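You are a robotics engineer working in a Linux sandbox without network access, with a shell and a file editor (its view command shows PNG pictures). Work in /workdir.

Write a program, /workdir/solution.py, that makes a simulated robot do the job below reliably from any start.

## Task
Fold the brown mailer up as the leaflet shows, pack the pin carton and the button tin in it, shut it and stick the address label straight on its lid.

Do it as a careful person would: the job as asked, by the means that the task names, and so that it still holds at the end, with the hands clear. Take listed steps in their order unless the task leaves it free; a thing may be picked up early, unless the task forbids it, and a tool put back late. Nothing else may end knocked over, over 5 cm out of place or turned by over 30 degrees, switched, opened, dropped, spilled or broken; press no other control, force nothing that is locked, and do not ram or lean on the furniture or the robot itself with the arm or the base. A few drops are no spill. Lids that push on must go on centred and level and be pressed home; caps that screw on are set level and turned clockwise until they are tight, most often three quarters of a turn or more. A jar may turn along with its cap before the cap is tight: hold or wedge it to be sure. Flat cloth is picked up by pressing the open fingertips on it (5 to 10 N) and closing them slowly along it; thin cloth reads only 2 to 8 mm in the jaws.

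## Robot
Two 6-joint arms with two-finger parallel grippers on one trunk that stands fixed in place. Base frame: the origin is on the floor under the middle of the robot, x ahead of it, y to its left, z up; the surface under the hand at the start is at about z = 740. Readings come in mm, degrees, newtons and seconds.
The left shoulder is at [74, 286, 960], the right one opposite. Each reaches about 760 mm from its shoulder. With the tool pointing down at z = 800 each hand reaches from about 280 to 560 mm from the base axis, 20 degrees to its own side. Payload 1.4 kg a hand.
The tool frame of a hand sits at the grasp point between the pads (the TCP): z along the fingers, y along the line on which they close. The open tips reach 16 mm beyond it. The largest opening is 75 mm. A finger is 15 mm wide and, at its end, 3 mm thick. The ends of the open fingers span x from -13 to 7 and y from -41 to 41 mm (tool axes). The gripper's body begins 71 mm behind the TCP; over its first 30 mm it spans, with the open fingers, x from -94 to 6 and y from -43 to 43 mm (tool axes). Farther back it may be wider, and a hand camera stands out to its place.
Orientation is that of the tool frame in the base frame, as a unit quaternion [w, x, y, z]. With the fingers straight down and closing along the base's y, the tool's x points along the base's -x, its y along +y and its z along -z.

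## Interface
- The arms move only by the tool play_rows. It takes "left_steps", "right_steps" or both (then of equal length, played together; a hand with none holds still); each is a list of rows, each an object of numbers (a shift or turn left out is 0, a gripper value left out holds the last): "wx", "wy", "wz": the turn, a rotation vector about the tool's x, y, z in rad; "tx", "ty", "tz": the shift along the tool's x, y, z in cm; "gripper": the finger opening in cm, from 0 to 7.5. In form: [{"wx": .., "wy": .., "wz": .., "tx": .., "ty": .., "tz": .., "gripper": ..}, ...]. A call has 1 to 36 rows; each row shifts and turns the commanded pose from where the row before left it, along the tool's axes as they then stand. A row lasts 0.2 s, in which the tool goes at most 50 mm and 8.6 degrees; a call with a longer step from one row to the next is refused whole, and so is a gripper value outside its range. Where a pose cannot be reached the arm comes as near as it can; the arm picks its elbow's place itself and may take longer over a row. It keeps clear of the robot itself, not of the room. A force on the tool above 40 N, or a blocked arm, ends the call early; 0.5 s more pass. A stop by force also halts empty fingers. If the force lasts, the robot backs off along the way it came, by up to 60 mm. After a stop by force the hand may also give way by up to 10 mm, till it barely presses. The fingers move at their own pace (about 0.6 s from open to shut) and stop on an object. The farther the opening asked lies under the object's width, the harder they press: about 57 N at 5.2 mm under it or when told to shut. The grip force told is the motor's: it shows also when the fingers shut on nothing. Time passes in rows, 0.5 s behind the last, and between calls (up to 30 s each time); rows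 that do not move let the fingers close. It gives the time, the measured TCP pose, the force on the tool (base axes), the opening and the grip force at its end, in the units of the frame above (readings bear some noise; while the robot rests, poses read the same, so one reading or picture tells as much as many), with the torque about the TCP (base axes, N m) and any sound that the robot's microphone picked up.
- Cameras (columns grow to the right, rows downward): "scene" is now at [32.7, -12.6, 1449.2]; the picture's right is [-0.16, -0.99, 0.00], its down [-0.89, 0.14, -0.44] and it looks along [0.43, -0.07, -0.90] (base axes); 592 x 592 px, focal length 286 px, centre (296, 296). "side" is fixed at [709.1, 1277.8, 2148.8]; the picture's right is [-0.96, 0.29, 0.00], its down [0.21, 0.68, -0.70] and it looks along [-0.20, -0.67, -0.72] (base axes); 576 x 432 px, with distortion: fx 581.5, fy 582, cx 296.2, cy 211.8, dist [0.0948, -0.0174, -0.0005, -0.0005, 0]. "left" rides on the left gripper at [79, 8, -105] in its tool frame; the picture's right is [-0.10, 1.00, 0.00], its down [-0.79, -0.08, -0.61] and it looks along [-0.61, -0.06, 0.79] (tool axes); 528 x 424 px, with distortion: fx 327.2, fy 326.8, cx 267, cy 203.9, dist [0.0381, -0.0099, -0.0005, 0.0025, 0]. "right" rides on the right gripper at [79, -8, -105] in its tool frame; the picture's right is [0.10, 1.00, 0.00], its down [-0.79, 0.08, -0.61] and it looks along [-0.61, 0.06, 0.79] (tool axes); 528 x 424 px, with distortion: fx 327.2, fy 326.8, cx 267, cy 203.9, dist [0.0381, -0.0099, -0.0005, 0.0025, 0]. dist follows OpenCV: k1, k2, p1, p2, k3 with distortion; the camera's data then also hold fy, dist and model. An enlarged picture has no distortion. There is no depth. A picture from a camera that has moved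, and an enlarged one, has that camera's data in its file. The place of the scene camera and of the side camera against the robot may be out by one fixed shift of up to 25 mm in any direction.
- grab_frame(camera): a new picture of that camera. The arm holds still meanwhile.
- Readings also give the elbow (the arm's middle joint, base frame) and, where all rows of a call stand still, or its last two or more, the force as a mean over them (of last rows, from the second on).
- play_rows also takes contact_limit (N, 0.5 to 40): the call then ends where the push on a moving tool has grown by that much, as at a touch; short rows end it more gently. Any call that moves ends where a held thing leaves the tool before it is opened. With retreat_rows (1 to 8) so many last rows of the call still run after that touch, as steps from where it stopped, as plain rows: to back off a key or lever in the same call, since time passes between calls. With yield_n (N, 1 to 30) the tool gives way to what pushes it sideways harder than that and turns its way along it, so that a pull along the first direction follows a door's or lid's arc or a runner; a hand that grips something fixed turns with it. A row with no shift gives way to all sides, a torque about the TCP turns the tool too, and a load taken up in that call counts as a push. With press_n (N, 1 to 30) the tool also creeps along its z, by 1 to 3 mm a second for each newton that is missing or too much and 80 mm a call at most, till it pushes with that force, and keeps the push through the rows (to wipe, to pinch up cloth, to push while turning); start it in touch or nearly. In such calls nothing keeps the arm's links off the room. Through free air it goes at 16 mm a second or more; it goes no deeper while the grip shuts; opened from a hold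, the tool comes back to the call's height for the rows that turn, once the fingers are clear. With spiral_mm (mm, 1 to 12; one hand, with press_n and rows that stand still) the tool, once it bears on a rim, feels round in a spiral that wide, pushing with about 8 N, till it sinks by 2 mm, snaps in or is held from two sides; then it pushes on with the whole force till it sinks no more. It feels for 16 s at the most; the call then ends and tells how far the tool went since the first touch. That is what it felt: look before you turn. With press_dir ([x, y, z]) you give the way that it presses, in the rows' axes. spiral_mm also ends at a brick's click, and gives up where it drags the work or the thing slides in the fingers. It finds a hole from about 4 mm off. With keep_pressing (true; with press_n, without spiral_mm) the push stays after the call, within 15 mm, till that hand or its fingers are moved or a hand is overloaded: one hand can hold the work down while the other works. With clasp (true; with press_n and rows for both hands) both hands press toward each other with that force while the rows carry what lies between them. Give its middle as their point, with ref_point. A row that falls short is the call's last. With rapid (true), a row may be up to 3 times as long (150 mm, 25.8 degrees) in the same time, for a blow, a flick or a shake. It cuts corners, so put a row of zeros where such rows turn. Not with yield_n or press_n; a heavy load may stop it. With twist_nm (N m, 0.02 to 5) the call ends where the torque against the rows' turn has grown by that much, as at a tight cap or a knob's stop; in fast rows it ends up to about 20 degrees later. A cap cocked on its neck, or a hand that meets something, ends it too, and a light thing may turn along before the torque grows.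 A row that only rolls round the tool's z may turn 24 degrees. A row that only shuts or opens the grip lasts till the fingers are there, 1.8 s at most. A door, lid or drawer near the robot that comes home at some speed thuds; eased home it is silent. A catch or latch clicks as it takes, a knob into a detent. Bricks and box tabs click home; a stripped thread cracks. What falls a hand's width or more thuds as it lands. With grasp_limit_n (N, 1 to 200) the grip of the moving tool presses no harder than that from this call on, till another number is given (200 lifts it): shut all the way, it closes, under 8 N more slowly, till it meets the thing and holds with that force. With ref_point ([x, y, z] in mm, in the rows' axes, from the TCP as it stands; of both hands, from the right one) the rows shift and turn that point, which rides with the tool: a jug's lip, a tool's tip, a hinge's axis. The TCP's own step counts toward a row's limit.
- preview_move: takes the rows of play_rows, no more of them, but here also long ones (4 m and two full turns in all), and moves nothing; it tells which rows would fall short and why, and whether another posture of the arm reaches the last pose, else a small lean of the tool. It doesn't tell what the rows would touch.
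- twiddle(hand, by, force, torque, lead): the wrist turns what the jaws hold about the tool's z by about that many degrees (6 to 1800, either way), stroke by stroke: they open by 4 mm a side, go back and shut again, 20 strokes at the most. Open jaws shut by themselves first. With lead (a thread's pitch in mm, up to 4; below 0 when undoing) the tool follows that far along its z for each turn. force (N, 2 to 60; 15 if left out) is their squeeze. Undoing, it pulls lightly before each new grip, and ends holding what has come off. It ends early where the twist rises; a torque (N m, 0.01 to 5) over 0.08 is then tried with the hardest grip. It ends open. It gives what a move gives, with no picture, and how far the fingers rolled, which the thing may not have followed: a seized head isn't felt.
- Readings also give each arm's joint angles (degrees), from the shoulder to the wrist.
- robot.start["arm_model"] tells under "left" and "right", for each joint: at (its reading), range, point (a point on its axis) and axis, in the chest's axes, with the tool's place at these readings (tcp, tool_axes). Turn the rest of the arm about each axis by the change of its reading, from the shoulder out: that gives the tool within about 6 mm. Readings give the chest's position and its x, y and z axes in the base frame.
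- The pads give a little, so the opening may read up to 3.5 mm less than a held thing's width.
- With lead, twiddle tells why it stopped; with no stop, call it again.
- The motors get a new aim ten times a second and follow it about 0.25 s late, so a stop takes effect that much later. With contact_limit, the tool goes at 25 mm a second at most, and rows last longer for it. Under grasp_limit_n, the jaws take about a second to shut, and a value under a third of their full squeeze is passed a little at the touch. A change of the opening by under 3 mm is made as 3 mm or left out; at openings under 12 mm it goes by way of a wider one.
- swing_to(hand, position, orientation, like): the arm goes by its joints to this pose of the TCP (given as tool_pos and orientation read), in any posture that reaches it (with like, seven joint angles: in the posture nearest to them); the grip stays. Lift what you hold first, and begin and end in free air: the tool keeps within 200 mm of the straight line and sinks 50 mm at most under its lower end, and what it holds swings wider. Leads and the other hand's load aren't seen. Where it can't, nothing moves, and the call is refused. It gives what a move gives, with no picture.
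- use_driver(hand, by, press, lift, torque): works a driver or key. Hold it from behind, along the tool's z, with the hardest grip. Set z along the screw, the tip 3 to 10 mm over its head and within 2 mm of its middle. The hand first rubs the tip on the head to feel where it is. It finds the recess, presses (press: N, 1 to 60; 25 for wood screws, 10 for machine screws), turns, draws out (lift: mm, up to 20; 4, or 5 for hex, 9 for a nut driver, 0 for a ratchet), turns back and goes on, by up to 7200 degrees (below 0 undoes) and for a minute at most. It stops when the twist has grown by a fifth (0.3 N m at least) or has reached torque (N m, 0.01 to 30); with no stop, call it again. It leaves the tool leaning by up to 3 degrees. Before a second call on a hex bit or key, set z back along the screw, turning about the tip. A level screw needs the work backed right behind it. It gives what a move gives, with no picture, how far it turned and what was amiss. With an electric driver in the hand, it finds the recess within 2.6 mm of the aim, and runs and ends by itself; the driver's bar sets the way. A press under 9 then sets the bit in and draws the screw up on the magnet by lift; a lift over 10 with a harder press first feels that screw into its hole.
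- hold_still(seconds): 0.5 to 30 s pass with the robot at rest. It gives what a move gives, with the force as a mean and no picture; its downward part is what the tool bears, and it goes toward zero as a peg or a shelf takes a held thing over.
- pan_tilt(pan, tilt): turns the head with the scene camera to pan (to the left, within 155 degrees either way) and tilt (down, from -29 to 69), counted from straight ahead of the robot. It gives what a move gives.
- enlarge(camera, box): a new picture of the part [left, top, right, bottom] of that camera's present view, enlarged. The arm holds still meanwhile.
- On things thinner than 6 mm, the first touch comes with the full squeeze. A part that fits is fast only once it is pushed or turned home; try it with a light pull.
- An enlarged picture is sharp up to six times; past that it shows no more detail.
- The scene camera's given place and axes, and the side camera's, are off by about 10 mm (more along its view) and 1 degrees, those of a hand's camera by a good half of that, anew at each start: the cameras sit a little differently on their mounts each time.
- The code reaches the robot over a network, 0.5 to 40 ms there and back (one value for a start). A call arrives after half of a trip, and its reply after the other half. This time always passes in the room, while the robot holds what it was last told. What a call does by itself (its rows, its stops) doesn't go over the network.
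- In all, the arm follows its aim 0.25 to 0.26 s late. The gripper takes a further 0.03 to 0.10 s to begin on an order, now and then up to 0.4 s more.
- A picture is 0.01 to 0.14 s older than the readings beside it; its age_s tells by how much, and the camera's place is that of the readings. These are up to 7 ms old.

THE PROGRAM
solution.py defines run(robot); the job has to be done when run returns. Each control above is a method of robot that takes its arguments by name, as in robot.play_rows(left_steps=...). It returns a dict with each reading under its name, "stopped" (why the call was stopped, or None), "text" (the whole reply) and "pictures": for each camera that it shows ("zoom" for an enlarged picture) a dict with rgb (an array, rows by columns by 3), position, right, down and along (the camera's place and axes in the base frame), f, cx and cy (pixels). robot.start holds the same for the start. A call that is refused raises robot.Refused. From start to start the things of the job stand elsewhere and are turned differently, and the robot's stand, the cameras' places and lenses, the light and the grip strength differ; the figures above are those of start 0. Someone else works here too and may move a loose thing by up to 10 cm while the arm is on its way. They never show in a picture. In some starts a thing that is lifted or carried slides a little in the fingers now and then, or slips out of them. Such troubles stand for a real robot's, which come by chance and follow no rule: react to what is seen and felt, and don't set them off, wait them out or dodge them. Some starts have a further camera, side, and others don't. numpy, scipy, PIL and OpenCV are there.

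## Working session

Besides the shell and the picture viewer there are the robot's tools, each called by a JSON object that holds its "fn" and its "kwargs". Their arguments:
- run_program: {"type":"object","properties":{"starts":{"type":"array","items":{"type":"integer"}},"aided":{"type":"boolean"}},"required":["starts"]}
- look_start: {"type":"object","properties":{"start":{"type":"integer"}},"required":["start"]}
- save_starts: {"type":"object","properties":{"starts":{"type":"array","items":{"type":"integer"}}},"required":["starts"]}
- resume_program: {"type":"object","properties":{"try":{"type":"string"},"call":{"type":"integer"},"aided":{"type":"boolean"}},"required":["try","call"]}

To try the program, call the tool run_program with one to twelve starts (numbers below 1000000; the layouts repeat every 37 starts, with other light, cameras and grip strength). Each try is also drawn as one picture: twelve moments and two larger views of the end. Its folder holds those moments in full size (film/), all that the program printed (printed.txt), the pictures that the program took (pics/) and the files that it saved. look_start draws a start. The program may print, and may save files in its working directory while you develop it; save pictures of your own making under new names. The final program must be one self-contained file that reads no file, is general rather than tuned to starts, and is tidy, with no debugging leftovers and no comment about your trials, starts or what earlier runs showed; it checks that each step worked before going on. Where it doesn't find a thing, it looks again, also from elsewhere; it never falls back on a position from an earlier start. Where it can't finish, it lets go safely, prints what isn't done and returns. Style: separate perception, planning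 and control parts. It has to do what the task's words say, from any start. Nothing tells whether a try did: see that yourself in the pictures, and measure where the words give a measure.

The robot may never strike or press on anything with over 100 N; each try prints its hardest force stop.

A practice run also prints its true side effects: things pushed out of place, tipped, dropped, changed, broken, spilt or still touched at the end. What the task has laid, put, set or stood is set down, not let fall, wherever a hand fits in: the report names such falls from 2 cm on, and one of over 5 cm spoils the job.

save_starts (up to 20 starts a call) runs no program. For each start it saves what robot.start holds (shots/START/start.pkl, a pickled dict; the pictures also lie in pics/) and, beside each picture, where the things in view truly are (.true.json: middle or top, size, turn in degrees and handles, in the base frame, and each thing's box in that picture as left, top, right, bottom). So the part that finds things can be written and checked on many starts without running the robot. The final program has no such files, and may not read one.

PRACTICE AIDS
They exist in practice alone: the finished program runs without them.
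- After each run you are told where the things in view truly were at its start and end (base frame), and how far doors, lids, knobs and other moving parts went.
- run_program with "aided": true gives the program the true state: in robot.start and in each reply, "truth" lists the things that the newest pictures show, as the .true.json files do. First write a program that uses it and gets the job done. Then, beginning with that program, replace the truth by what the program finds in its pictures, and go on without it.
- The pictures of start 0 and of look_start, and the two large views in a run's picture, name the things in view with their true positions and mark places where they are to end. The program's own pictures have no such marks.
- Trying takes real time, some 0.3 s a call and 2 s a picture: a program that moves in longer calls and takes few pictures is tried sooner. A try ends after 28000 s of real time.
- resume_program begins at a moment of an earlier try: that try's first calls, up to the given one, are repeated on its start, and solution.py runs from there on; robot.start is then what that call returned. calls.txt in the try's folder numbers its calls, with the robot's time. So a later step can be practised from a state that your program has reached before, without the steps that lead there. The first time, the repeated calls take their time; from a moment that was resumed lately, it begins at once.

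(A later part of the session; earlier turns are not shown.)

```bash
cd /workdir && cat src/d_plan.py
```

```text
# =========================================================================== planning: room and reach

Step = namedtuple("Step", "pose opening pace wait squeeze force foot exact shape",
                  defaults=(15, 0, 200, None, TIP, False, None))
Step.__doc__ = """A tool pose, reached at pace (mm a row) and kept for wait (s).

The tool exerts force with its point foot; shape is the mailer as it then is.
"""
Plan = namedtuple("Plan", "arm stroke helper hold")


class Stroke:
    """What one hand does, against the mailer's base: it comes to the first step, works, and leaves."""

    def __init__(self, work, leave, footing=(), touches=(), merit=0):
        self.work, self.leave, self.touches, self.merit = work, leave, touches, merit
        self.steps = work + leave
        self.footing = np.reshape(footing, (-1, 3))
        self.poses = np.array([step.pose for step in self.steps])
        self.openings = np.array([step.opening for step in self.steps], float)

    def room(self, balls, mailer):
        """Least room between an arm's balls at each step and those panels that they are not to touch."""
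        shapes, least = [step.shape or mailer for step in self.steps], 500
        for shape in set(shapes):
            rows = balls[[each is shape for each in shapes]]
            spared = [solid for name, solid in zip(PANELS, shape.solids)
                      if name not in self.touches and not shape.lies_flat(name)]
            least = min(least, clearance(rows, shape.solids, Arm.BEHIND_FINGERS).min(), clearance(rows, spared).min())
        return least


def roomy(strokes, mailer, least=2):
    """Those strokes in which the hand keeps clear of the mailer; more room is a merit."""
    kept = []
    for stroke in strokes:
        room = stroke.room(Arm.hand_balls(stroke.poses, stroke.openings), mailer)
        if room >= least:
            stroke.merit += 2 * min(room, 10) + min(room, 22)
            kept.append(stroke)
    return kept


def clearance(balls, solids, part=Arm.WHOLE):
    """For each row of an arm's balls, the room between them and the nearest solid."""
    room = np.full(len(balls), 500.0)
    for solid in solids:
        room = np.minimum(room, (solid.distance(balls[:, part]) - Arm.RADII[:balls.shape[1]][part]).min(1))
    return room


def apart(balls, others):
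    """For each row of an arm's balls, the room between them and the other arm."""
    squares = (balls ** 2).sum(-1)[..., None] + (others ** 2).sum(-1) - 2 * balls @ others.T
    return (np.sqrt(np.abs(squares)) - Arm.RADII[:, None] - Arm.RADII).min((1, 2))


def height(balls, part):
    return (balls[:, part, 2] - Arm.RADII[part]).min(1) - TABLE


def sweep(arm, start, end, mm=40, degrees=7):
    """Rows of a straight move in joint space."""
    T = linkage(np.linspace(start, end, 21), arm.side)[0]
    far, angle = gap(T[:-1], T[1:])
    count = int(max(1, np.ceil(20 * max(far.max() / mm, angle.max() / degrees))))
    return np.linspace(start, end, count + 1)[1:]


class Planner:
    """Chooses hands, strokes, ways through free air, and places for the mailer."""

    HANDY = np.array([430, 0, -90])  # the place of the mailer that suits both hands best

    def __init__(self, world, arms):
        self.world, self.arms = world, arms
        self.random = np.random.default_rng(0)

    def other(self, arm):
        return next(each for each in self.arms if each is not arm)

    def room(self, balls, spare=()):
        """Room of an arm's balls from the robot's body and the things beside the mailer."""
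        things = [solid for name, solid in self.world.things.items() if name not in spare]
        return clearance(balls, things + [BEAM])

    def path(self, arm, goal, opening, load=None):
        """Rows that take an arm through free air to the joint readings goal; load holds points of what it carries."""
        other, mailer = self.other(arm), self.world.mailer
        others = other.balls(other.aim, other.opening)[0]

        def room(rows):
            balls = arm.balls(rows, opening)
            rooms = [self.room(balls), apart(balls, others) - 10, height(balls, Arm.WHOLE)]
            if mailer:
                rooms.append(clearance(apply(inverse(mailer.base), balls), mailer.solids))
            if load is not None:
                carried = np.array([apply(T, load) for T in arm.pose_at(rows)])
                rooms += [solid.distance(apply(inverse(mailer.base), carried)).min(1) for solid in mailer.solids]
                rooms += [solid.distance(carried).min(1) for solid in self.world.things.values()]
            return np.array(rooms), balls[:, 0]

        ends, tips = room(np.array([arm.aim, goal]))

        def free(a, b):
            rows = sweep(arm, a, b, 15, 5)
            left, tip = room(rows)
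            needed = np.minimum(25, (ends[:, None] - 3 + 0.1 * norm(tip[:, None] - tips)).min(2))
            return (left >= needed).all()

        if free(arm.aim, goal):
            return sweep(arm, arm.aim, goal)
        nodes = np.vstack([arm.aim, goal, self.stations(arm, goal)])
        lengths = norm((nodes[:, None] - nodes) * [3, 3, 3, 1.5, 1.5, 1]) + 0.2
        checked = set()
        for _ in range(1500):
            cost, before = dijkstra(lengths, indices=1, return_predecessors=True)
            if not np.isfinite(cost[0]):
                break
            route = [0]
            while route[-1] != 1:
                route.append(before[route[-1]])
            for a, b in zip(route, route[1:]):
                if (a, b) not in checked and not free(nodes[a], nodes[b]):
                    lengths[a, b] = lengths[b, a] = 0
                    break
                checked.add((a, b))
            else:
                return np.vstack([sweep(arm, nodes[a], nodes[b]) for a, b in zip(route, route[1:])])
        raise Trouble(f"no free way for the {arm.hand} arm")

    def stations(self, arm, goal):
        """Postures by way of which an arm may go to goal."""
        ends = arm.pose_at(np.array([arm.aim, goal]))
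        poses = [frame(up * EZ) @ T @ frame(-back * EZ) for T in ends
                 for up, back in ((40, 0), (100, 0), (180, 0), (0, 50), (0, 110), (70, 70))]
        for share in self.random.uniform(0, 1, 50):
            T = arm.pose_at(arm.aim + share * (goal - arm.aim))
            poses.append(frame(self.random.uniform([-130, -150, 0], [100, 150, 220])) @ T)
        rows, slack = arm.reach(np.array(poses))
        return np.vstack([rows[slack > 3], self.parked(arm)])

    @staticmethod
    def parked(arm):
        return arm.reach(frame([250, 440 * arm.side, 1010], attitude(15 * arm.side)))[0]

    @staticmethod
    def slack(arm, stroke, bases):
        """Degrees that an arm keeps from its limits in a stroke, for each frame of the mailer's base."""
        rows, slack = arm.reach(bases[:, None] @ stroke.poses, exact=False)
        jumps = np.abs(np.diff(rows, axis=1)).max((1, 2)) > 1.3
        return np.where(jumps, -1, slack.min(1))

    def try_stroke(self, arm, stroke, base, margin, spare=()):
        """The arm's balls through a stroke, or None if it would run into something."""
        if (self.world.on_table(apply(base, stroke.footing)) < 8 + margin).any():
            return None
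        balls = arm.balls(arm.reach(base @ stroke.poses, exact=False)[0], stroke.openings)
        if self.room(balls, spare).min() < 6 + margin or height(balls, Arm.BEHIND_FINGERS).min() < 3:
            return None
        if height(balls, Arm.WHOLE).min() < -5:
            return None
        return balls if stroke.room(apply(inverse(base), balls), self.world.mailer) >= 1 else None

    def choose(self, strokes, holds, bases, margin=0, spare=(), arms=None):
        """The first of the bases at which one of the strokes can be done, and the best plan for it there.

        The other hand does one of the holds meanwhile, unless that is None.
        """
        def ranked(options, arms=None):
            pairs = list(product(arms or self.arms, options))
            slack = np.array([self.slack(arm, stroke, bases) for arm, stroke in pairs]).reshape(-1, len(bases))
            merit = np.array([stroke.merit for _, stroke in pairs])[:, None]
            return pairs, np.where(slack > 2.5 + margin / 4, np.minimum(slack, 20) + merit, -np.inf)

        def fitting(pairs, scores, base):
            for i in np.argsort(-scores)[:np.isfinite(scores).sum()]:
                balls = self.try_stroke(*pairs[i], base, margin, spare)
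                if balls is not None:
                    yield (*pairs[i], balls)

        if not strokes or holds == []:
            return None, None
        pairs, scores = ranked(strokes, arms)
        indices = np.flatnonzero(np.isfinite(scores).any(0))
        bases, scores = bases[indices], scores[:, indices]
        helping, help_scores = ranked(holds) if holds and len(bases) else (None, None)
        for k, base in enumerate(bases):
            helpers = None
            for arm, stroke, balls in fitting(pairs, scores[:, k], base):
                if not holds:
                    return indices[k], Plan(arm, stroke, None, None)
                if helpers is None:
                    helpers = list(fitting(helping, help_scores[:, k], base))
                pairings = [(apart(balls, others[len(hold.work) - 1]).min(), rank, helper, hold)
                            for rank, (helper, hold, others) in enumerate(helpers) if helper is not arm]
                pairings = [each for each in pairings if each[0] > 18 + margin / 2]
                if pairings:
                    return indices[k], Plan(arm, stroke, *max(pairings, key=lambda p: min(p[0], 70) - p[1] / 2)[2:])
        return None, None

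    def here(self, strokes, holds=None, **options):
        return self.choose(strokes, holds, self.world.mailer.base[None], **options)[1]

    def slides(self, turning):
        """Places to which the mailer can be slid, what it costs to get there, and the place before each."""
        mailer = self.world.mailer
        axes = [np.arange(250, 620, 20), np.arange(-320, 380, 20), np.arange(0, 360, 10.0) if turning else mailer.place[2:]]
        places = np.stack(np.meshgrid(*axes, indexing="ij"), -1)
        index = np.arange(places.size // 3).reshape(places.shape[:3])
        places = places.reshape(-1, 3)
        start = (norm((places - mailer.place)[:, :2]) + abs(wrap(places[:, 2] - mailer.place[2]))).argmin()

        cell, corner = 4, np.array([-100, -800, 0])
        floor = np.stack(np.meshgrid(np.arange(300), np.arange(400), 0, indexing="ij"), -1)[:, :, 0] * cell + corner
        floor = floor + (TABLE + 5) * EZ
        free = np.min([solid.distance(floor) for solid in self.world.things.values()] + [norm(floor[..., :2]) - 60], 0)
        rim = np.vstack([apply(mailer.folded(name), np.vstack([hull, along_outline(hull, 30, 10)[0]]))
                         for name, hull in HULLS.items()])
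        turned = rim @ turn(EZ, axes[2]).transpose(0, 2, 1)
        spots = (places[::len(axes[2]), None, None, :2] + turned[..., :2]).reshape(len(places), -1, 2)
        cells = np.clip(np.round((spots - corner[:2]) / cell).astype(int), 0, [299, 399])
        room = free[cells[..., 0], cells[..., 1]].min(1)
        room = np.minimum(room, np.where(rim[:, 2] > 25, spots[..., 0] - 165, 500).min(1))
        support = np.minimum(self.world.on_table(places), self.world.on_table(spots.mean(1))) - 35
        room = np.minimum(room, support)
        toll = 1 + (np.maximum(30 - room, 0) / 8) ** 2 + 20 * np.maximum(4 - room, 0)

        sources, targets, costs = [], [], []
        for dx, dy, dyaw in product((-1, 0, 1), (-1, 0, 1), (-1, 0, 1) if turning else [0]):
            a = index[max(0, -dx):len(axes[0]) - max(0, dx), max(0, -dy):len(axes[1]) - max(0, dy)].ravel()
            b = np.roll(index, (-dx, -dy, -dyaw), (0, 1, 2)).ravel()[a]
            sources.append(a), targets.append(b)
            costs.append(norm(np.array([20 * dx, 20 * dy, 20 * dyaw])) * (toll[a] + toll[b]) / 2)
        graph = coo_matrix((np.concatenate(costs), (np.concatenate(sources), np.concatenate(targets))))
        cost, before = dijkstra(graph.tocsr(), indices=start, return_predecessors=True)
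        corners = level_frame(places, 0)[:, :2] @ np.c_[HULLS["base"], np.ones(4)].T
        steady = self.world.on_table(corners.transpose(0, 2, 1)).min(1) > 0
        return places, np.where(steady & (room > 10), cost, np.inf), before

    def route(self, strokes, holds=None, turning=False):
        """Places through which the mailer is slid to where one of the strokes can be done."""
        places, cost, before = self.slides(turning)
        cost = cost + 2 * np.hypot(norm(places[:, :2] - self.HANDY[:2]), 2 * wrap(places[:, 2] - self.HANDY[2]))
        order = np.argsort(cost)[:np.isfinite(cost).sum()]
        for margin in (12, 5):
            for first in range(0, len(order), 200):
                chunk = order[first:first + 200]
                found, _ = self.choose(strokes, holds, level_frame(places[chunk], TABLE + CARD / 2), margin)
                if found is not None:
                    nodes = [chunk[found]]
                    while before[nodes[-1]] >= 0:
                        nodes.append(before[nodes[-1]])
                    route = np.vstack([self.world.mailer.place, places[nodes[-2::-1] or nodes]])
                    route[:, 2] = np.unwrap(route[:, 2], period=360)
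                    route[1:-1] = (route[:-2] + 2 * route[1:-1] + route[2:]) / 4
                    return route
        return None

    def drag(self, route, grips):
        """The plan by which one hand slides the mailer as far as it can along a route, and where that ends."""
        if route is None:
            return None
        bases = level_frame(route, TABLE + CARD / 2)
        best, longest = None, min(3, len(route))
        for arm, grip in product(self.arms, grips):
            carry = Stroke(grip.work[-1:], grip.leave, grip.footing, grip.touches)
            slack = np.minimum(self.slack(arm, carry, bases), self.slack(arm, grip, bases[:1]))
            count = np.r_[slack > 3, False].argmin()
            if count + 1 <= longest or self.try_stroke(arm, grip, bases[0], 0) is None:
                continue
            count = next((i for i in range(1, count) if self.try_stroke(arm, carry, bases[i], 0) is None), count)
            score = count + (min(slack[:count].min(), 20) + grip.merit + 50) / 200
            if score > longest:
                best, longest = (arm, grip, count), score
        if best is None:
            return None
        arm, grip, count = best
        holding = grip.work[-1]._replace(pace=10, wait=0)
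        moves = frame((1.5 if holding.force is None else 0) * EZ) @ inverse(bases[0]) @ bases[:count]
        poses = moves @ holding.pose
        work = grip.work + [holding._replace(pose=pose, force=None if holding.force is None else
                                             holding.force + TABLE_FRICTION * norm(holding.force) * unit(way))
                            for pose, way in zip(poses, np.gradient(poses[:, :3, 3], axis=0))]
        work.append(holding._replace(pose=poses[-1]))
        leave = [step._replace(pose=moves[-1] @ step.pose) for step in grip.leave]
        return Plan(arm, Stroke(work, leave), None, None), route[count - 1]

    def shift(self, strokes, holds):
        """A plan that takes the mailer towards where one of the strokes can be done, and the place it leads to.

        Pressing fingertips can slide the mailer but not turn it; for that it is taken by a flap, lifted if need be.
        """
        mailer = self.world.mailer
        route = self.route(strokes, holds, turning=True)
        if route is None:
            return None
        grips = handles(mailer)
        drag = self.drag(route, grips)
        if drag:
            return drag
        for name in EDGES:
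            if mailer[name] <= RAISED:
                more = handles(mailer.but(**{name: RAISED + 2}), [name])
                plan = self.drag(route, more) and self.here(lifts(mailer, name))
                if plan:
                    return plan, mailer.place
                grips += more
        return self.drag(self.route(grips), presses(mailer))

    def fetch(self, name):
        """A plan that slides an item to where it is easier to pick up, and the shift that it makes."""
        world, item = self.world, self.world.things[name]
        rim = apply(item.T, np.vstack([item.outline, along_outline(item.outline, 20)[0]]))

        def room(shift):
            points = rim + shift
            rooms = [solid.distance(points).min() for each, solid in world.things.items() if each != name]
            rooms += [solid.distance(apply(inverse(world.mailer.base), points)).min() for solid in world.mailer.solids]
            return min(rooms + [world.on_table(points.mean(0)) - 10])

        def cost(shift):
            far = norm((item.T[:3, 3] + shift - self.arms[0].shoulder)[:2])
            return abs(far - 390) + 0.3 * norm(shift) + 2 * max(0, 50 - room(shift))

        shifts = [length * turn(EZ, angle)[:, 0] for length in (40, 80, 120, 160) for angle in range(0, 360, 20)]
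        for shift in sorted(shifts, key=cost):
            if all(room(shift * share) > min(12, room(0 * shift) - 1) for share in np.linspace(0.1, 1, 10)):
                plan = self.here(item_slides(world.mailer, item, shift), spare=[name])
                if plan:
                    return plan, shift
        raise Trouble(f"the {name} is out of reach")
```

```bash
cd /workdir && cat src/e_strokes.py
```

```text
# =========================================================================== planning: the strokes

RAISED = 20  # degrees from which on a finger gets under a flap
# Where along its crease, and how far out, a flat flap has a free edge.
EDGES = {"front": list(product((-65, -35, 35, 65), [57.6])), "back": [(-102, 55.5), (102, 55.5)]}
# Where along its crease and how far out a raised flap can be pinched, with the hand's heading and pitch.
EAR_GRIPS = [(x, 38, heading, pitch) for x, heading in ((-124, 0), (124, 180)) for pitch in (46, 50, 53)]
GRIPS = {"front": list(product((-55, 0, 55), [32], (0, 180), (0, 25, 45))) + EAR_GRIPS, "back": EAR_GRIPS,
         "tuck": [(x, 32, heading, pitch) for x, heading in ((-12, 0), (12, 180)) for pitch in (25, 42, 56)],
         "wingR": [(-14, 30, 180, -pitch) for pitch in (30, 43, 54)], "wingL": [(14, 30, 0, -pitch) for pitch in (30, 43, 54)],
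         **dict.fromkeys(("innerL", "innerR"), list(product([0], [32], (0, 180), (0, 25, 45))))}


def sprung_back(degrees):
    """What a crease keeps of a fold at which it was held for some seconds."""
    return max(0, 0.62 * (degrees - 14))


def lowest_corner(pitch, y=0.0):
    """Point of a fingertip that touches first."""
    return TIP + [np.clip(pitch, -6.5, 6.5), y, 0]


def over_flap(degrees, radius, x=0.0):
    """Point of a crease's frame that lies on the flap when it is folded that far."""
    return np.array([x, radius * cosd(degrees), radius * sind(degrees)])


def presses(mailer, force=10):
    """Ways to hold the mailer down with two spread fingertips."""
    spots = [(x * side, 0, opening) for x, opening in ((45, 50), (122, 70), (180, 70), (192, 50)) for side in (-1, 1)]
    spots += [(0, y, 70) for y in (-70, 0, 80, 150)]
    flat = [Prism(np.eye(4), HULLS[name], CARD) for name in PANELS if mailer.lies_flat(name)]
    strokes = []
    for (x, y, opening), heading, pitch in product(spots, range(0, 360, 20), (8, 22, 36)):
        R, tip = attitude(heading, pitch), lowest_corner(pitch)
        tips = np.array([x, y, 0]) + np.outer([-1, 1], R[:, 1]) * (opening / 2 + 7)
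        if np.min([solid.distance(tips) for solid in flat], 0).max() <= 0:
            def at(z, back=0):
                return tool_at(np.array([x, y, z]) - back * R[:, 2], R, tip)
            above, on = Step(at(25, 50), opening, 25), Step(at(1), opening, 5)
            strokes.append(Stroke([above, Step(at(8), opening, 25), on, on._replace(force=-force * EZ, foot=tip)],
                                  [on, Step(at(12), opening, 8), above], tips, (), -np.hypot(x, y) / 30))
    return roomy(strokes, mailer, 6)


def side_grips(mailer, held=None):
    """Ways to hold the mailer by a finished side wall, in another shape if that is given."""
    strokes, held = [], held or mailer
    for (letter, x), heading, pitch in product((("L", -89.9), ("R", 89.9)), (90, -90), (0, 15, 28, 40)):
        if mailer.side_is_home(letter):
            R = attitude(heading, pitch)
            above, on = (tool_at(np.array([x, -10, 34]) - back * R[:, 2], R) for back in (85, 0))
            tipped = held.folded("base") @ on
            foot = apply(inverse(tipped), [93.3 * np.sign(held["heel"]), 0, 0])
            strokes.append(Stroke([Step(above, 36), Step(on, 36, exact=True), Step(on, 0, wait=0.2),
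                                   Step(tipped, 0, force=-4 * EZ, foot=foot, shape=held)],
                                  [Step(on, 0), Step(on, 36, wait=0.2), Step(above, 36)], (), side_panels(letter), 10))
    return roomy(strokes, mailer)


def rim_presses(mailer):
    """Ways to hold the mailer down by the top of a side wall, clear of the lid's wings."""
    strokes = []
    for (letter, x), heading, pitch, lean in product((("L", -89), ("R", 89)), (90, -90), (0, 15, 30, 42), (17, 23)):
        R = turn(EY, lean * np.sign(x)) @ attitude(heading, pitch)
        above, near, on = (Step(tool_at(np.array([x, -18, z]) - back * R[:, 2], R, lowest_corner(pitch)), 0)
                           for z, back in ((70, 60), (66, 0), (60, 0)))
        work = [above, near._replace(exact=True), on._replace(pace=3), on._replace(pace=5, force=-16 * EZ)]
        strokes.append(Stroke(work, [on._replace(pace=5), near, above], [x, -18, 0], side_panels(letter), -lean))
    return roomy(strokes, mailer.but(lid=60), 1)


def with_holds(mailer, strokes, within=250):
    """The strokes, and the ways in which the other hand can hold the mailer without meeting what they fold."""
    shapes = {step.shape for stroke in strokes[:1] for step in stroke.steps if step.shape}
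    moved = [solid for shape in shapes for name, solid in zip(PANELS, shape.solids)
             if not np.allclose(shape.folded(name), mailer.folded(name))]
    options = side_grips(mailer) + presses(mailer, 15)
    held = [hold.work[-1] for hold in options]
    room = clearance(Arm.hand_balls(np.array([step.pose for step in held]), [step.opening for step in held]), moved)
    holds = [hold for hold, each in zip(options, room) if each > 8 and abs(hold.poses[2, 0, 3]) < within]
    return strokes, holds


def handles(mailer, names=EDGES):
    """Ways to take the mailer by a wall that is off the table."""
    strokes = side_grips(mailer)
    for name in names:
        if mailer[name] > RAISED and mailer.lies_flat(PANELS[name][0]):
            strokes += pinch_folds(mailer, name, {max(mailer[name], 60), 90}, wait=0)
    return strokes


def lifts(mailer, name, tops=(58, 50, 42, 34)):
    """Ways to raise a low flap: one fingertip stands at its crease, the other takes its edge, and the hand rolls."""
    C, now = mailer.crease(name), max(mailer[name], 0)
    if name == "back":
        tops = [min(68, 74 - now)]  # with a low back wall the lid's weight would tip the mailer
    strokes = []
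    for (x, length), heading, pitch, top in product(EDGES[name], (0, 180), (0, 10, 18), tops):
        span, inner = length * cosd(now) + 2, -cosd(heading) / 2
        if name == "back" and x * inner > 0:
            x += np.sign(x) * 0.6 * now  # a finger widens upward, and must not meet the lid

        def at(roll, z, opening, y=-3):
            R = turn(EX, roll) @ attitude(heading, pitch)
            return C @ tool_at(np.array([x, y, z]), R, lowest_corner(pitch, inner * opening))

        def rolled(roll, press, squeeze, wait=0, share=1):
            return Step(at(roll, 1.4, span), span - 12, 6, wait, squeeze, -press * C[:3, :3] @ [0, 0.1, 1],
                        lowest_corner(pitch, inner * span * share), shape=mailer.but(**{name: now + roll + 3}))
        wide, loose, kept = span + 9, min(75, span + 16), mailer.but(**{name: sprung_back(now + top + 4)})
        work = [Step(at(-2.8, 60, wide, -6), wide), Step(at(-2.8, 6, wide, -6), wide, 20, exact=True),
                Step(at(-2.8, 1, wide, -6), wide, 3), rolled(-2.8, 26, 14, 0, 0.7)._replace(opening=wide),
                rolled(-2.8, 26, 14, 0.6, 0.7), rolled(min(top - 5, 28), 26, 14), rolled((top + min(top, 28)) / 2, 22, 8),
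                rolled(top, 28 - top / 5, 8, 7)]
        rest = max(0, kept[name] - now - 3)
        leave = [rolled(rest, 12, 8), rolled(rest, 4, 200, 0.6)._replace(opening=loose, pose=at(rest, 1.4, loose)),
                 Step(at(rest, 25, loose), loose, 8, shape=kept), Step(at(0, 75, loose), loose, 20, shape=kept)]
        strokes.append(Stroke(work, leave, apply(C, [x, -3, 0]), hanging_on(name), top - pitch / 2))
    return roomy(strokes, mailer)


def gripped(mailer, name):
    """The mailer once a flap is between shut fingers, which cannot lie as low as the flap can."""
    return mailer.but(**{name: mailer[name] + max(0, 33 - mailer.slope(name))})


def pinches(mailer, name, course, way_back, wait=0, press=0, merit=0):
    """Ways to take a flap by its faces and to lead the mailer through the shapes of a course and of the way back."""
    first = gripped(mailer, name)
    under = 57 * sind(first[name] - mailer[name]) + np.interp(first.slope(name), [33, 70], [7, 12]) + 2 * abs(mailer["heel"])
    nearest = ((under + 3) * cosd(first.slope(name)) + 1 - first.crease(name)[2, 3]) / sind(first.slope(name))
    reach = 90 if any(abs(mailer[each]) > 15 for each in hanging_on(name)[1:] if "ear" in each) else 140
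    strokes = []
    for x, radius, heading, pitch in (grip for grip in GRIPS[name] if abs(grip[0]) < reach):
        radius = max(radius, nearest + 7 * sind(pitch))

        def at(shape, opening, back=0, **options):
            angle = shape[name]
            R = turn(EX, angle - 90) @ attitude(heading, pitch)
            spot = over_flap(angle, radius, x) + over_flap(angle + 90, max(0, opening / 2 - under)) - back * R[:, 2]
            return Step(shape.crease(name) @ tool_at(spot, R), opening, shape=shape, **options)
        work = [at(first, under + 16, 70)._replace(shape=mailer), at(first, under + 16, exact=True), at(first, 0, wait=0.2)]
        work += [at(shape, 0, force=-press * EZ if press else None) for shape in course]
        work[-1] = work[-1]._replace(wait=wait)
        if course[-1]["heel"]:
            work[-1] = work[-1]._replace(foot=apply(inverse(work[-1].pose), [93.3 * np.sign(course[-1]["heel"]), -54, 0]))
        leave = [at(shape, 0) for shape in way_back]
        leave += [leave[-1]._replace(opening=26, wait=0.2), leave[-1]._replace(opening=30, pose=leave[-1].pose @ frame(-70 * EZ))]
        strokes.append(Stroke(work, leave, (), hanging_on(name), merit))
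    return roomy(strokes, mailer)


def pinch_folds(mailer, name, tops, wait=8):
    """Ways to fold a pinched flap on, and to hold it there while the crease takes its set."""
    first, strokes = gripped(mailer, name), []
    for top in tops:
        folded, kept = mailer.but(**{name: top}), mailer.but(**{name: max(first[name], sprung_back(top))})
        strokes += pinches(mailer, name, first.towards(folded, 8), folded.towards(kept, 4), wait, merit=-top / 4)
    return strokes


def wall_pushes(mailer, name, top):
    """Ways to push a lifted wall over with the shut fingertips; the back wall is at first pushed by a wing.

    To stay upright a wall has to be pressed well past the angle at which its ears meet the side walls.
    """
    now, kept = mailer[name], min(top - 6, 88)
    rising = np.r_[np.arange(now, min(top, 136), 14), [angle for angle in (137, 144) if angle < top], top]
    angles = np.r_[rising, np.arange(min(top - 12, 137), kept, -14), kept]
    shapes, C, last = [mailer.but(**{name: angle}) for angle in angles], mailer.crease(name), len(rising) - 1
    normals = np.array([C[:3, :3] @ over_flap(angle + 90, 1) for angle in angles])
    forces = np.outer(np.interp(angles, [134, 144, 152], [0, 11, 21]), -EZ)
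    over, strokes = np.interp(angles, [92, 134], [0, 1]), []
    for side, heading, lean, twist in product((-1, 1), range(0, 360, 15), (45, 58, 72), range(0, 360, 30)):
        start = np.array([115 * side, 108] if name == "back" else [40 * side, 47])
        spots = [apply(C, over_flap(angle, out, x)) for angle, (x, out) in
                 zip(angles, start + np.outer(over, [40 * side, 47] - start))]
        R = attitude(heading, lean + over * (14 - lean)) @ turn(EZ, twist)
        if normals[0] @ R[0, :, 2] < -0.52:
            continue
        depths = [sunk(tool_at(spot, each), shape, hanging_on(name), normal)
                  for spot, each, shape, normal in zip(spots, R, shapes, normals)]

        def at(i, off=0, back=0, **options):
            spot = spots[i] - (depths[i] + off) * normals[i] - back * R[i, :, 2]
            force = forces[i] + (angles[i] > now and not off) * normals[i] * 90 / norm(spots[i][1:] - C[1:3, 3])
            return Step(tool_at(spot, R[i]), 0, 10, force=force, shape=shapes[i], **options)
        if max(depths) < 17:
            work = [at(0, 8, 55), at(0, 8, exact=True)] + [at(i) for i in range(last)] + [at(last, wait=7)]
            leave = [at(i) for i in range(last + 1, len(angles) - 1)] + [at(-1, 8), at(-1, 14, 55)]
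            strokes.append(Stroke(work, leave, apply(C, [40 * side, 0, 0]), hanging_on(name), -max(depths)))
    return with_holds(mailer, roomy(strokes, mailer, 6))


def sunk(pose, mailer, names, normal):
    """How far the shut fingers at a pose have to be drawn back against the normal to lie outside some panels."""
    fingers = slice(2 * len(Arm.FINGER))
    balls, radii, depth = Arm.hand_balls(pose[None], 0)[0, fingers], Arm.RADII[fingers], 0
    for name, solid in zip(PANELS, mailer.solids):
        if name in names:
            under = (balls @ solid.normals.T - solid.limits).max(-1) < radii
            depth = np.max((balls - solid.T[:3, 3]) @ normal + radii + CARD / 2, where=under, initial=depth)
    return depth


def wall_holds(mailer, held):
    """Ways to hold the mailer in a shape by a finished side wall, or else by its front wall."""
    kept = mailer.but(front=max(mailer["front"], 86))
    return side_grips(mailer, held) + pinches(mailer, "front", mailer.towards(held, 2), [kept], press=5)


def side_lifts(mailer, letter):
    """Ways to draw an outer wall up by its inner wall, which the other hand tips off the table."""
    outer, inner, far = "outer" + letter, "inner" + letter, "outer" + "LR".replace(letter, "")
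    held = mailer.but(front=91, heel=8 if letter == "L" else -8, **{far: max(mailer[far], 8)})
    up, kept = (held.but(**{outer: angle, inner: 4}) for angle in (90, sprung_back(90)))
    strokes = pinches(held, inner, gripped(held, inner).towards(up, 8), up.towards(kept, 3), 3)
    return strokes, wall_holds(mailer, held)


def pushes(mailer, name, course, way_back, spots, wait):
    """Ways to push a flap through a course with the shut fingertips, at one of the spots (along its crease, out)."""
    shapes, top = [mailer] + course + way_back, len(course)
    creases, angles = np.array([shape.crease(name) for shape in shapes]), np.array([shape[name] for shape in shapes])
    normals = np.array([C[:3, :3] @ over_flap(angle + 90, 1) for C, angle in zip(creases, angles)])
    rests = [max(angles[0], sprung_back(angle)) for angle in np.maximum.accumulate(angles)]
    torques = CREASE_SPRING * crease_length(name) * np.maximum(angles - rests, 0)
    shares, strokes = (angles - angles[0]) / (angles[top] - angles[0]), []
    for heading, lean, swing, twist in product(range(0, 360, 24), (25, 40, 55), (0, 35), range(0, 360, 40)):
        R = turn(creases[0, :3, 0], swing * shares) @ attitude(heading, lean) @ turn(EZ, twist)
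        facing = np.einsum("nij,ni->nj", R, normals)
        for rank, (x, radius) in enumerate(spots if facing[0, 2] > -0.4 and facing[top, 2] > 0 else ()):
            def at(i, off=0, rise=0, **options):
                off += CARD / 2 + np.abs(facing[i]) @ [6.5, 3, 0]
                spot = apply(creases[i], over_flap(angles[i], radius, x)) - off * normals[i] + rise * (EZ - R[i, :, 2]) / 2
                return Step(tool_at(spot, R[i]), 0, force=normals[i] * torques[i] / radius, shape=shapes[i], **options)
            work = [at(0, 20, 70), at(0, 20, exact=True)] + [at(i) for i in range(top)] + [at(top, wait=wait)]
            leave = [at(i) for i in range(top + 1, len(shapes) - 1)] + [at(-1, 7), at(-1, 9, 70)]
            strokes.append(Stroke(work, leave, (), [name], -swing / 10 - 10 * rank))
    return roomy(strokes, mailer, 6)


def ear_pushes(mailer, name, top):
    """An ear is best pushed low down, where that does not bend its wall back."""
    folded, kept = mailer.but(**{name: top}), mailer.but(**{name: sprung_back(top) - 12})
    spots = [(height * np.sign(mailer.crease(name)[2, 0]), 37) for height in (-12, 4)]
    return pushes(mailer, name, mailer.towards(folded, 6), folded.towards(kept, 3), spots, 6)


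def roll_overs(mailer, letter):
    """Ways to roll a raised side over the ears and to press it home, while the other hand keeps the front upright.

    The leading fingertip rides on the inner wall; the trailing one comes to lie outside the outer wall.
    """
    holds, mailer = wall_holds(mailer, mailer.but(front=91)), mailer.but(front=91)
    side, (outer, top, inner) = 1 if letter == "R" else -1, side_panels(letter)[:3]
    now, curl = mailer[outer], mailer[top] + mailer[inner]

    def riding(upright, curled, roll, off=CARD / 2, out=190):
        more = max(0, curled - curl)
        bend = min(90, mailer[top] + 0.7 * more)
        shape = mailer.but(**{outer: upright, top: bend, inner: curl + more - bend})
        x, _, z = apply(shape.folded(inner), [side * out, 0, -off]) * [side, 1, 1]
        opening = (4 - (x - 93.3) * sind(upright) + z * cosd(upright)) / sind(upright + roll)
        return x, z, roll, np.clip(opening, 45, 70), shape

    def scooping(upright, radius, roll, off):
        _, x, z = over_flap(upright, radius) + over_flap(upright - 90, off) + over_flap(180 - roll, 75)
        return 93.3 + x, z, roll, 75, mailer.but(**{outer: upright})

    if curl < 78:
        way = [riding(now, 0, 40, 40, 225), riding(now, 0, 40, 18), riding(now + 8, curl + 22, 40),
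               riding(75, curl + 22, 40), riding(90, curl + 28, 38), riding(90, max(80, curl + 28), 33)]
    else:
        roll = np.clip(90 - now, 30, 55)
        way = [scooping(now, 115, roll, 8), scooping(now, 36, roll, 7), scooping(72, 46, 38, 1), scooping(90, 44, 38, 2)]
    way.append(riding(90, max(115, curl + 10), 20, out=196))
    way += [(x, z, 0, opening, mailer.but(**{outer: 90, top: 90, inner: angle}))
            for x, z, opening, angle in ((62, 26, 35, 52), (63, 8, 33, 66))]
    home, strokes = mailer.but(**{outer: 90, top: 90, inner: 90}), []
    for pitch in (26, 34, 42):
        def at(x, z, roll, opening, shape=home, press=0, **options):
            R = attitude(90, pitch, side * roll)
            tip = lowest_corner(pitch, side * opening / 2)
            return Step(tool_at(np.array([side * x, -4, z]), R, tip), opening, force=-press * EZ, foot=tip, shape=shape,
                        **options)
        work = [at(*way[0]), at(*way[1], exact=True)] + [at(*row, pace=8) for row in way[2:-1]] + [at(*way[-1], pace=8, wait=3)]
        work.append(at(86.9, 12, 0, 6, pace=5, wait=0.2))
        for snug in (8, 8.5, 7.5):  # sliding down the double wall draws the tabs into their slots
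            work += [at(81.9, 12, 0, 16, wait=0.2), at(81.9, 16, 0, 16), at(89.9 - snug / 2, 16, 0, snug, wait=0.2),
                     at(89.9 - snug / 2, 14, 0, snug, press=27, pace=8), at(89.9 - snug / 2, 6, 0, snug)]
        leave = [at(79.9, 10, 0, 20, wait=0.2), at(58, 16, 0, 60), at(52, 85, 0, 75)]
        strokes.append(Stroke(work, leave, [side * 85, 0, 0], side_panels(letter)))
    return roomy(strokes, mailer), holds


def wing_squeezes(mailer, letter):
    """Ways to lay a half folded wing flat on the lid: the fingers slide astride the lid's side, and shut."""
    name, side = "wing" + letter, 1 if letter == "R" else -1
    flat, strokes = mailer.but(**{name: 171}), []
    for pitch in (38, 48, 58):
        def at(shape, off=0, back=0, **options):
            angle, R = shape[name], turn(EX, -90) @ attitude(90 + 90 * side, pitch)
            _, x, z = over_flap(angle, 34) + over_flap(angle - 90, off + CARD / 2)
            behind = np.interp(angle, [80, 110], [7, CARD / 2]) + off / 3
            spot = np.array([side * (82.3 + x), 178, (z - behind) / 2]) - back * R[:, 2]
            return Step(shape.folded("lid") @ tool_at(spot, R, TIP - 5 * EX), z + behind, shape=shape, **options)
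        kept, over = mailer.but(**{name: 92}), mailer.but(**{name: 120})
        work = [at(mailer, 12, 60), at(mailer, 12, exact=True), at(mailer, pace=5)]
        work += [at(shape, pace=5, wait=0.4 * (shape[name] > 119), force=-1.5 * side * EX)
                 for shape in mailer.towards(over, 3) + over.towards(flat, 2)]
        work.append(at(flat, wait=8)._replace(opening=0))
        leave = [at(shape, pace=8) for shape in flat.towards(kept, 4)] + [at(kept, 8), at(kept, 12, 60)]
        strokes.append(Stroke(work, leave, (), [name, "lid", "tuck"]))
    return roomy(strokes, mailer)


def tuck_folds(mailer):
    """Ways to fold the tuck flap with the lid upright."""
    strokes = []
    for top in (88, 96):
        folded, kept = mailer.but(tuck=top, lid=-5), mailer.but(tuck=sprung_back(top), lid=min(mailer["lid"], 10))
        strokes += pinches(mailer, "tuck", mailer.towards(folded, 8), folded.towards(kept, 3), 8, 4, top)
    return strokes


def tuck_ins(mailer):
    """Ways to lower the lid astride its front crease; the leading fingertip guides the tuck flap behind the front wall."""
    lid, tuck, strokes = mailer["lid"], mailer["tuck"], []
    for heading, pitch in product((0, 180), (10, 25, 40, 50)):
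        def at(lid, tuck, radius=41, off=0, push=0, **options):
            shape = mailer.but(lid=lid, tuck=tuck)
            spot = apply(shape.folded("tuck"), [10 * cosd(heading), 216.6 + radius, -CARD / 2 - off])
            roll, normal = np.interp(lid, [40, 60], [0, 8]) * (tuck > 100), shape.folded("tuck")[:3, 2]
            opening = min(72, (radius * sind(tuck) + CARD) / cosd(lid - roll) + max(0, 110 - tuck))
            tip = lowest_corner(pitch, -cosd(heading) * opening / 2)
            return Step(tool_at(spot, turn(EX, roll) @ attitude(heading, pitch), tip), opening, 4, force=push * normal, shape=shape,
                        **options)
        lowered = [(angle, tuck + (angle - lid) / 6, np.interp(angle, [25, 55], [18, 41])) for angle in np.linspace(lid, 62, 5)]
        work = [at(*lowered[0], off=40), at(*lowered[0], off=12, exact=True)] + [at(*row, push=0.7) for row in lowered]
        work += [at(62, 75, 43, push=1.5), at(59, 90, 42, push=2), at(55, 112, 37, push=3, wait=0.6), at(63, 112, 30, push=3),
                 at(73, 110, 21, push=3, wait=0.6)]
        tip, R = lowest_corner(pitch, cosd(heading) * 25), turn(EX, 15) @ attitude(heading, pitch)
        on = Step(tool_at(np.array([0, -24, 58]), R, tip), 50, 6, foot=tip, shape=mailer.but(lid=91, tuck=88))
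        work += [on, on._replace(force=-10 * EZ, wait=1)]
        strokes.append(Stroke(work, [on, on._replace(pose=frame(60 * EZ) @ on.pose)], [0, -30, 0], ["lid", "tuck"]))
    return roomy(strokes, mailer), rim_presses(mailer)


def lid_presses(mailer):
    """Ways to press the lid home."""
    shut, strokes = mailer.but(lid=91, tuck=89), []
    for heading, pitch in product(range(0, 360, 30), (10, 25)):
        def at(shape, up=0, **options):
            spot = apply(shape.folded("lid"), [0, 200, -CARD / 2]) + up * EZ
            return Step(tool_at(spot, attitude(heading, pitch), lowest_corner(pitch)), 0, 6, shape=shape, **options)
        work = [at(mailer, 60), at(mailer, 10)] + [at(shape) for shape in mailer.towards(shut, 3)]
        strokes.append(Stroke(work + [at(shut, force=-14 * EZ, wait=8)], [at(shut), at(shut, 70)], [0, -34, 0], ["lid"]))
    return roomy(strokes, mailer)


def item_grip(pitch, heading=0):
    """Tool frame, against an item's middle, in which the fingers lie against its long sides."""
    return tool_at(np.array([-5 * cosd(heading), 0, -4.5]), attitude(heading, pitch), lowest_corner(pitch))


def item_picks(mailer, item, squeeze=0):
    """Ways to pick an item up such that the hand fits between the mailer's front and its lid."""
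    strokes, T = [], inverse(mailer.base) @ item.T
    for pitch, heading in product((27, 31, 35), (0, 180)):
        def at(up, opening, **options):
            return Step(frame(up * EZ) @ T @ item_grip(pitch, heading), opening, **options)
        work = [at(60, 75), at(24, 75, exact=True), at(0, 75, pace=6), at(0, 0, squeeze=squeeze, wait=1.6)]
        strokes.append(Stroke(work, [at(22, 0, squeeze=squeeze, pace=6)], merit=-3 * abs(pitch - 31)))
    return strokes


def item_drops(mailer, grip, width, squeeze, x):
    """Ways to set a held item down lengthwise on the mailer's floor."""
    strokes = []
    for yaw in (90, -90):
        def at(up, opening=0, aside=0, **options):
            spot = [x - aside * np.sign(x), 2.5 - max(0, up - 70) / 2, CARD / 2 + ITEM_HEIGHT / 2 + up]
            return Step(frame(spot, turn(EZ, yaw)) @ grip, opening or width, squeeze=squeeze, **options)
        work = [at(95), at(66, exact=True), at(10, pace=8), at(-1, pace=3)]
        strokes.append(Stroke(work, [at(0, width + 7, 1, wait=0.6), at(24, width + 7, 1, pace=6), at(95, width + 7, 8)], [x, 0, 0],
                              side_panels("R" if x > 0 else "L")))
    return roomy(strokes, mailer)


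def item_slides(mailer, item, shift):
    """Ways to slide an item over the table under two fingertips."""
    strokes, T = [], inverse(mailer.base)
    for heading, pitch in product(range(0, 360, 30), (7, 25, 42)):
        def at(share, up, press=0, pull=0, pace=8):
            tip, force = lowest_corner(pitch), press * (pull * unit(shift) - EZ)
            pose = tool_at(item.T[:3, 3] + share * shift + (ITEM_HEIGHT / 2 + up) * EZ, attitude(heading, pitch), tip)
            return Step(T @ pose, 24, pace, force=T[:3, :3] @ force, foot=tip)
        work = [at(0, 50), at(0, 8)._replace(exact=True), at(0, 0, 4, pace=3), at(0, 0, 4, 0.5), at(1, 0, 4, 0.5), at(1, 0, 4)]
        strokes.append(Stroke(work, [at(1, 0), at(1, 50)]))
    return strokes


LABEL_FREE = 73  # how far the label stands out of the fingers


def label_grip(along, up, dip, swing, flip):
    """Tool frame, against the flat label, that holds its near end dipping towards the far end."""
    return tool_at(np.array([18 * sind(swing), along, up]), turn(EX, -dip) @ turn(EZ, swing) @ np.c_[flip * EX, -flip * EZ, EY])


def peeled(length, dip, *grip):
    """Tool frame at which so much of the label is off what it sticks to."""
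    return label_grip(LABEL[1] / 2 - LABEL_FREE + length * (1 - cosd(dip)), length * sind(dip), dip, *grip)


def label_picks(mailer, label, grip):
    """Ways to take the label by the end that stands out of its feeder, and to peel it off."""
    strokes, T = [], inverse(mailer.base) @ label
    for dip in (20, 32, 44, 54, 62):
        def at(length, opening, back=0, **options):
            return Step(T @ peeled(length, dip, *grip) @ frame(-back * EZ), opening, **options)
        work = [at(0, 30, 45), at(0, 30, 18, exact=True), at(0, 30, pace=5, exact=True), at(0, 0, wait=1.2)]
        strokes.append(Stroke(work, [at(length, 0, pace=4) for length in (80, 110)], merit=-abs(dip - 35) / 2))
    return strokes


def label_seat(mailer):
    """Frame of the label on the lid, as on the leaflet."""
    return mailer.folded("lid") @ frame([20, 165.5, -CARD / 2], turn(EX, 180))


def label_lays(mailer, grip, askew=np.eye(4)):
    """Ways to roll the label onto the lid from its far end on; askew is how the tool sits off the meant grip."""
    strokes = []
    for dip in (24, 32, 40):
        def at(pose, opening=0, shift=(0, 0, 0), **options):
            return Step(label_seat(mailer) @ frame(shift) @ pose @ askew @ frame(-grip[1] * opening / 2 * EY), opening, **options)
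        first = label_grip(LABEL[1] / 2 - LABEL_FREE * cosd(dip + 6), LABEL_FREE * sind(dip + 6), dip, *grip)
        work = [at(first, shift=40 * EZ), at(first, shift=7 * EZ, exact=True), at(first, pace=2)]
        work += [at(peeled(length, dip, *grip), pace=4) for length in (60, 35, 14)]
        leave = [at(peeled(14, dip, *grip), 14, (0, -back, up), pace=pace, wait=wait)
                 for back, up, pace, wait in ((0, 0, 2, 0.8), (24, 0, 2, 0), (50, 30, 8, 0))]
        strokes.append(Stroke(work, leave, (), ["lid"], -dip / 2))
    return strokes


def label_dabs(mailer, spots):
    """Ways to press the label on at some spots, one after the other."""
    strokes = []
    for heading, pitch in product(range(0, 360, 20), (15, 30, 45)):
        def at(spot, up, **options):
            pose = tool_at(apply(label_seat(mailer), [*spot, up]), attitude(heading, pitch), lowest_corner(pitch))
            return Step(pose, 0, 6, **options)
        work = [at(spots[0], 50)]
        for spot in spots:
            work += [at(spot, 8), at(spot, 0), at(spot, 0, force=-7 * EZ, wait=0.2), at(spot, 0), at(spot, 8)]
        strokes.append(Stroke(work[:-2], work[-2:] + [at(spots[-1], 50)], (), ["lid"]))
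    return strokes
```

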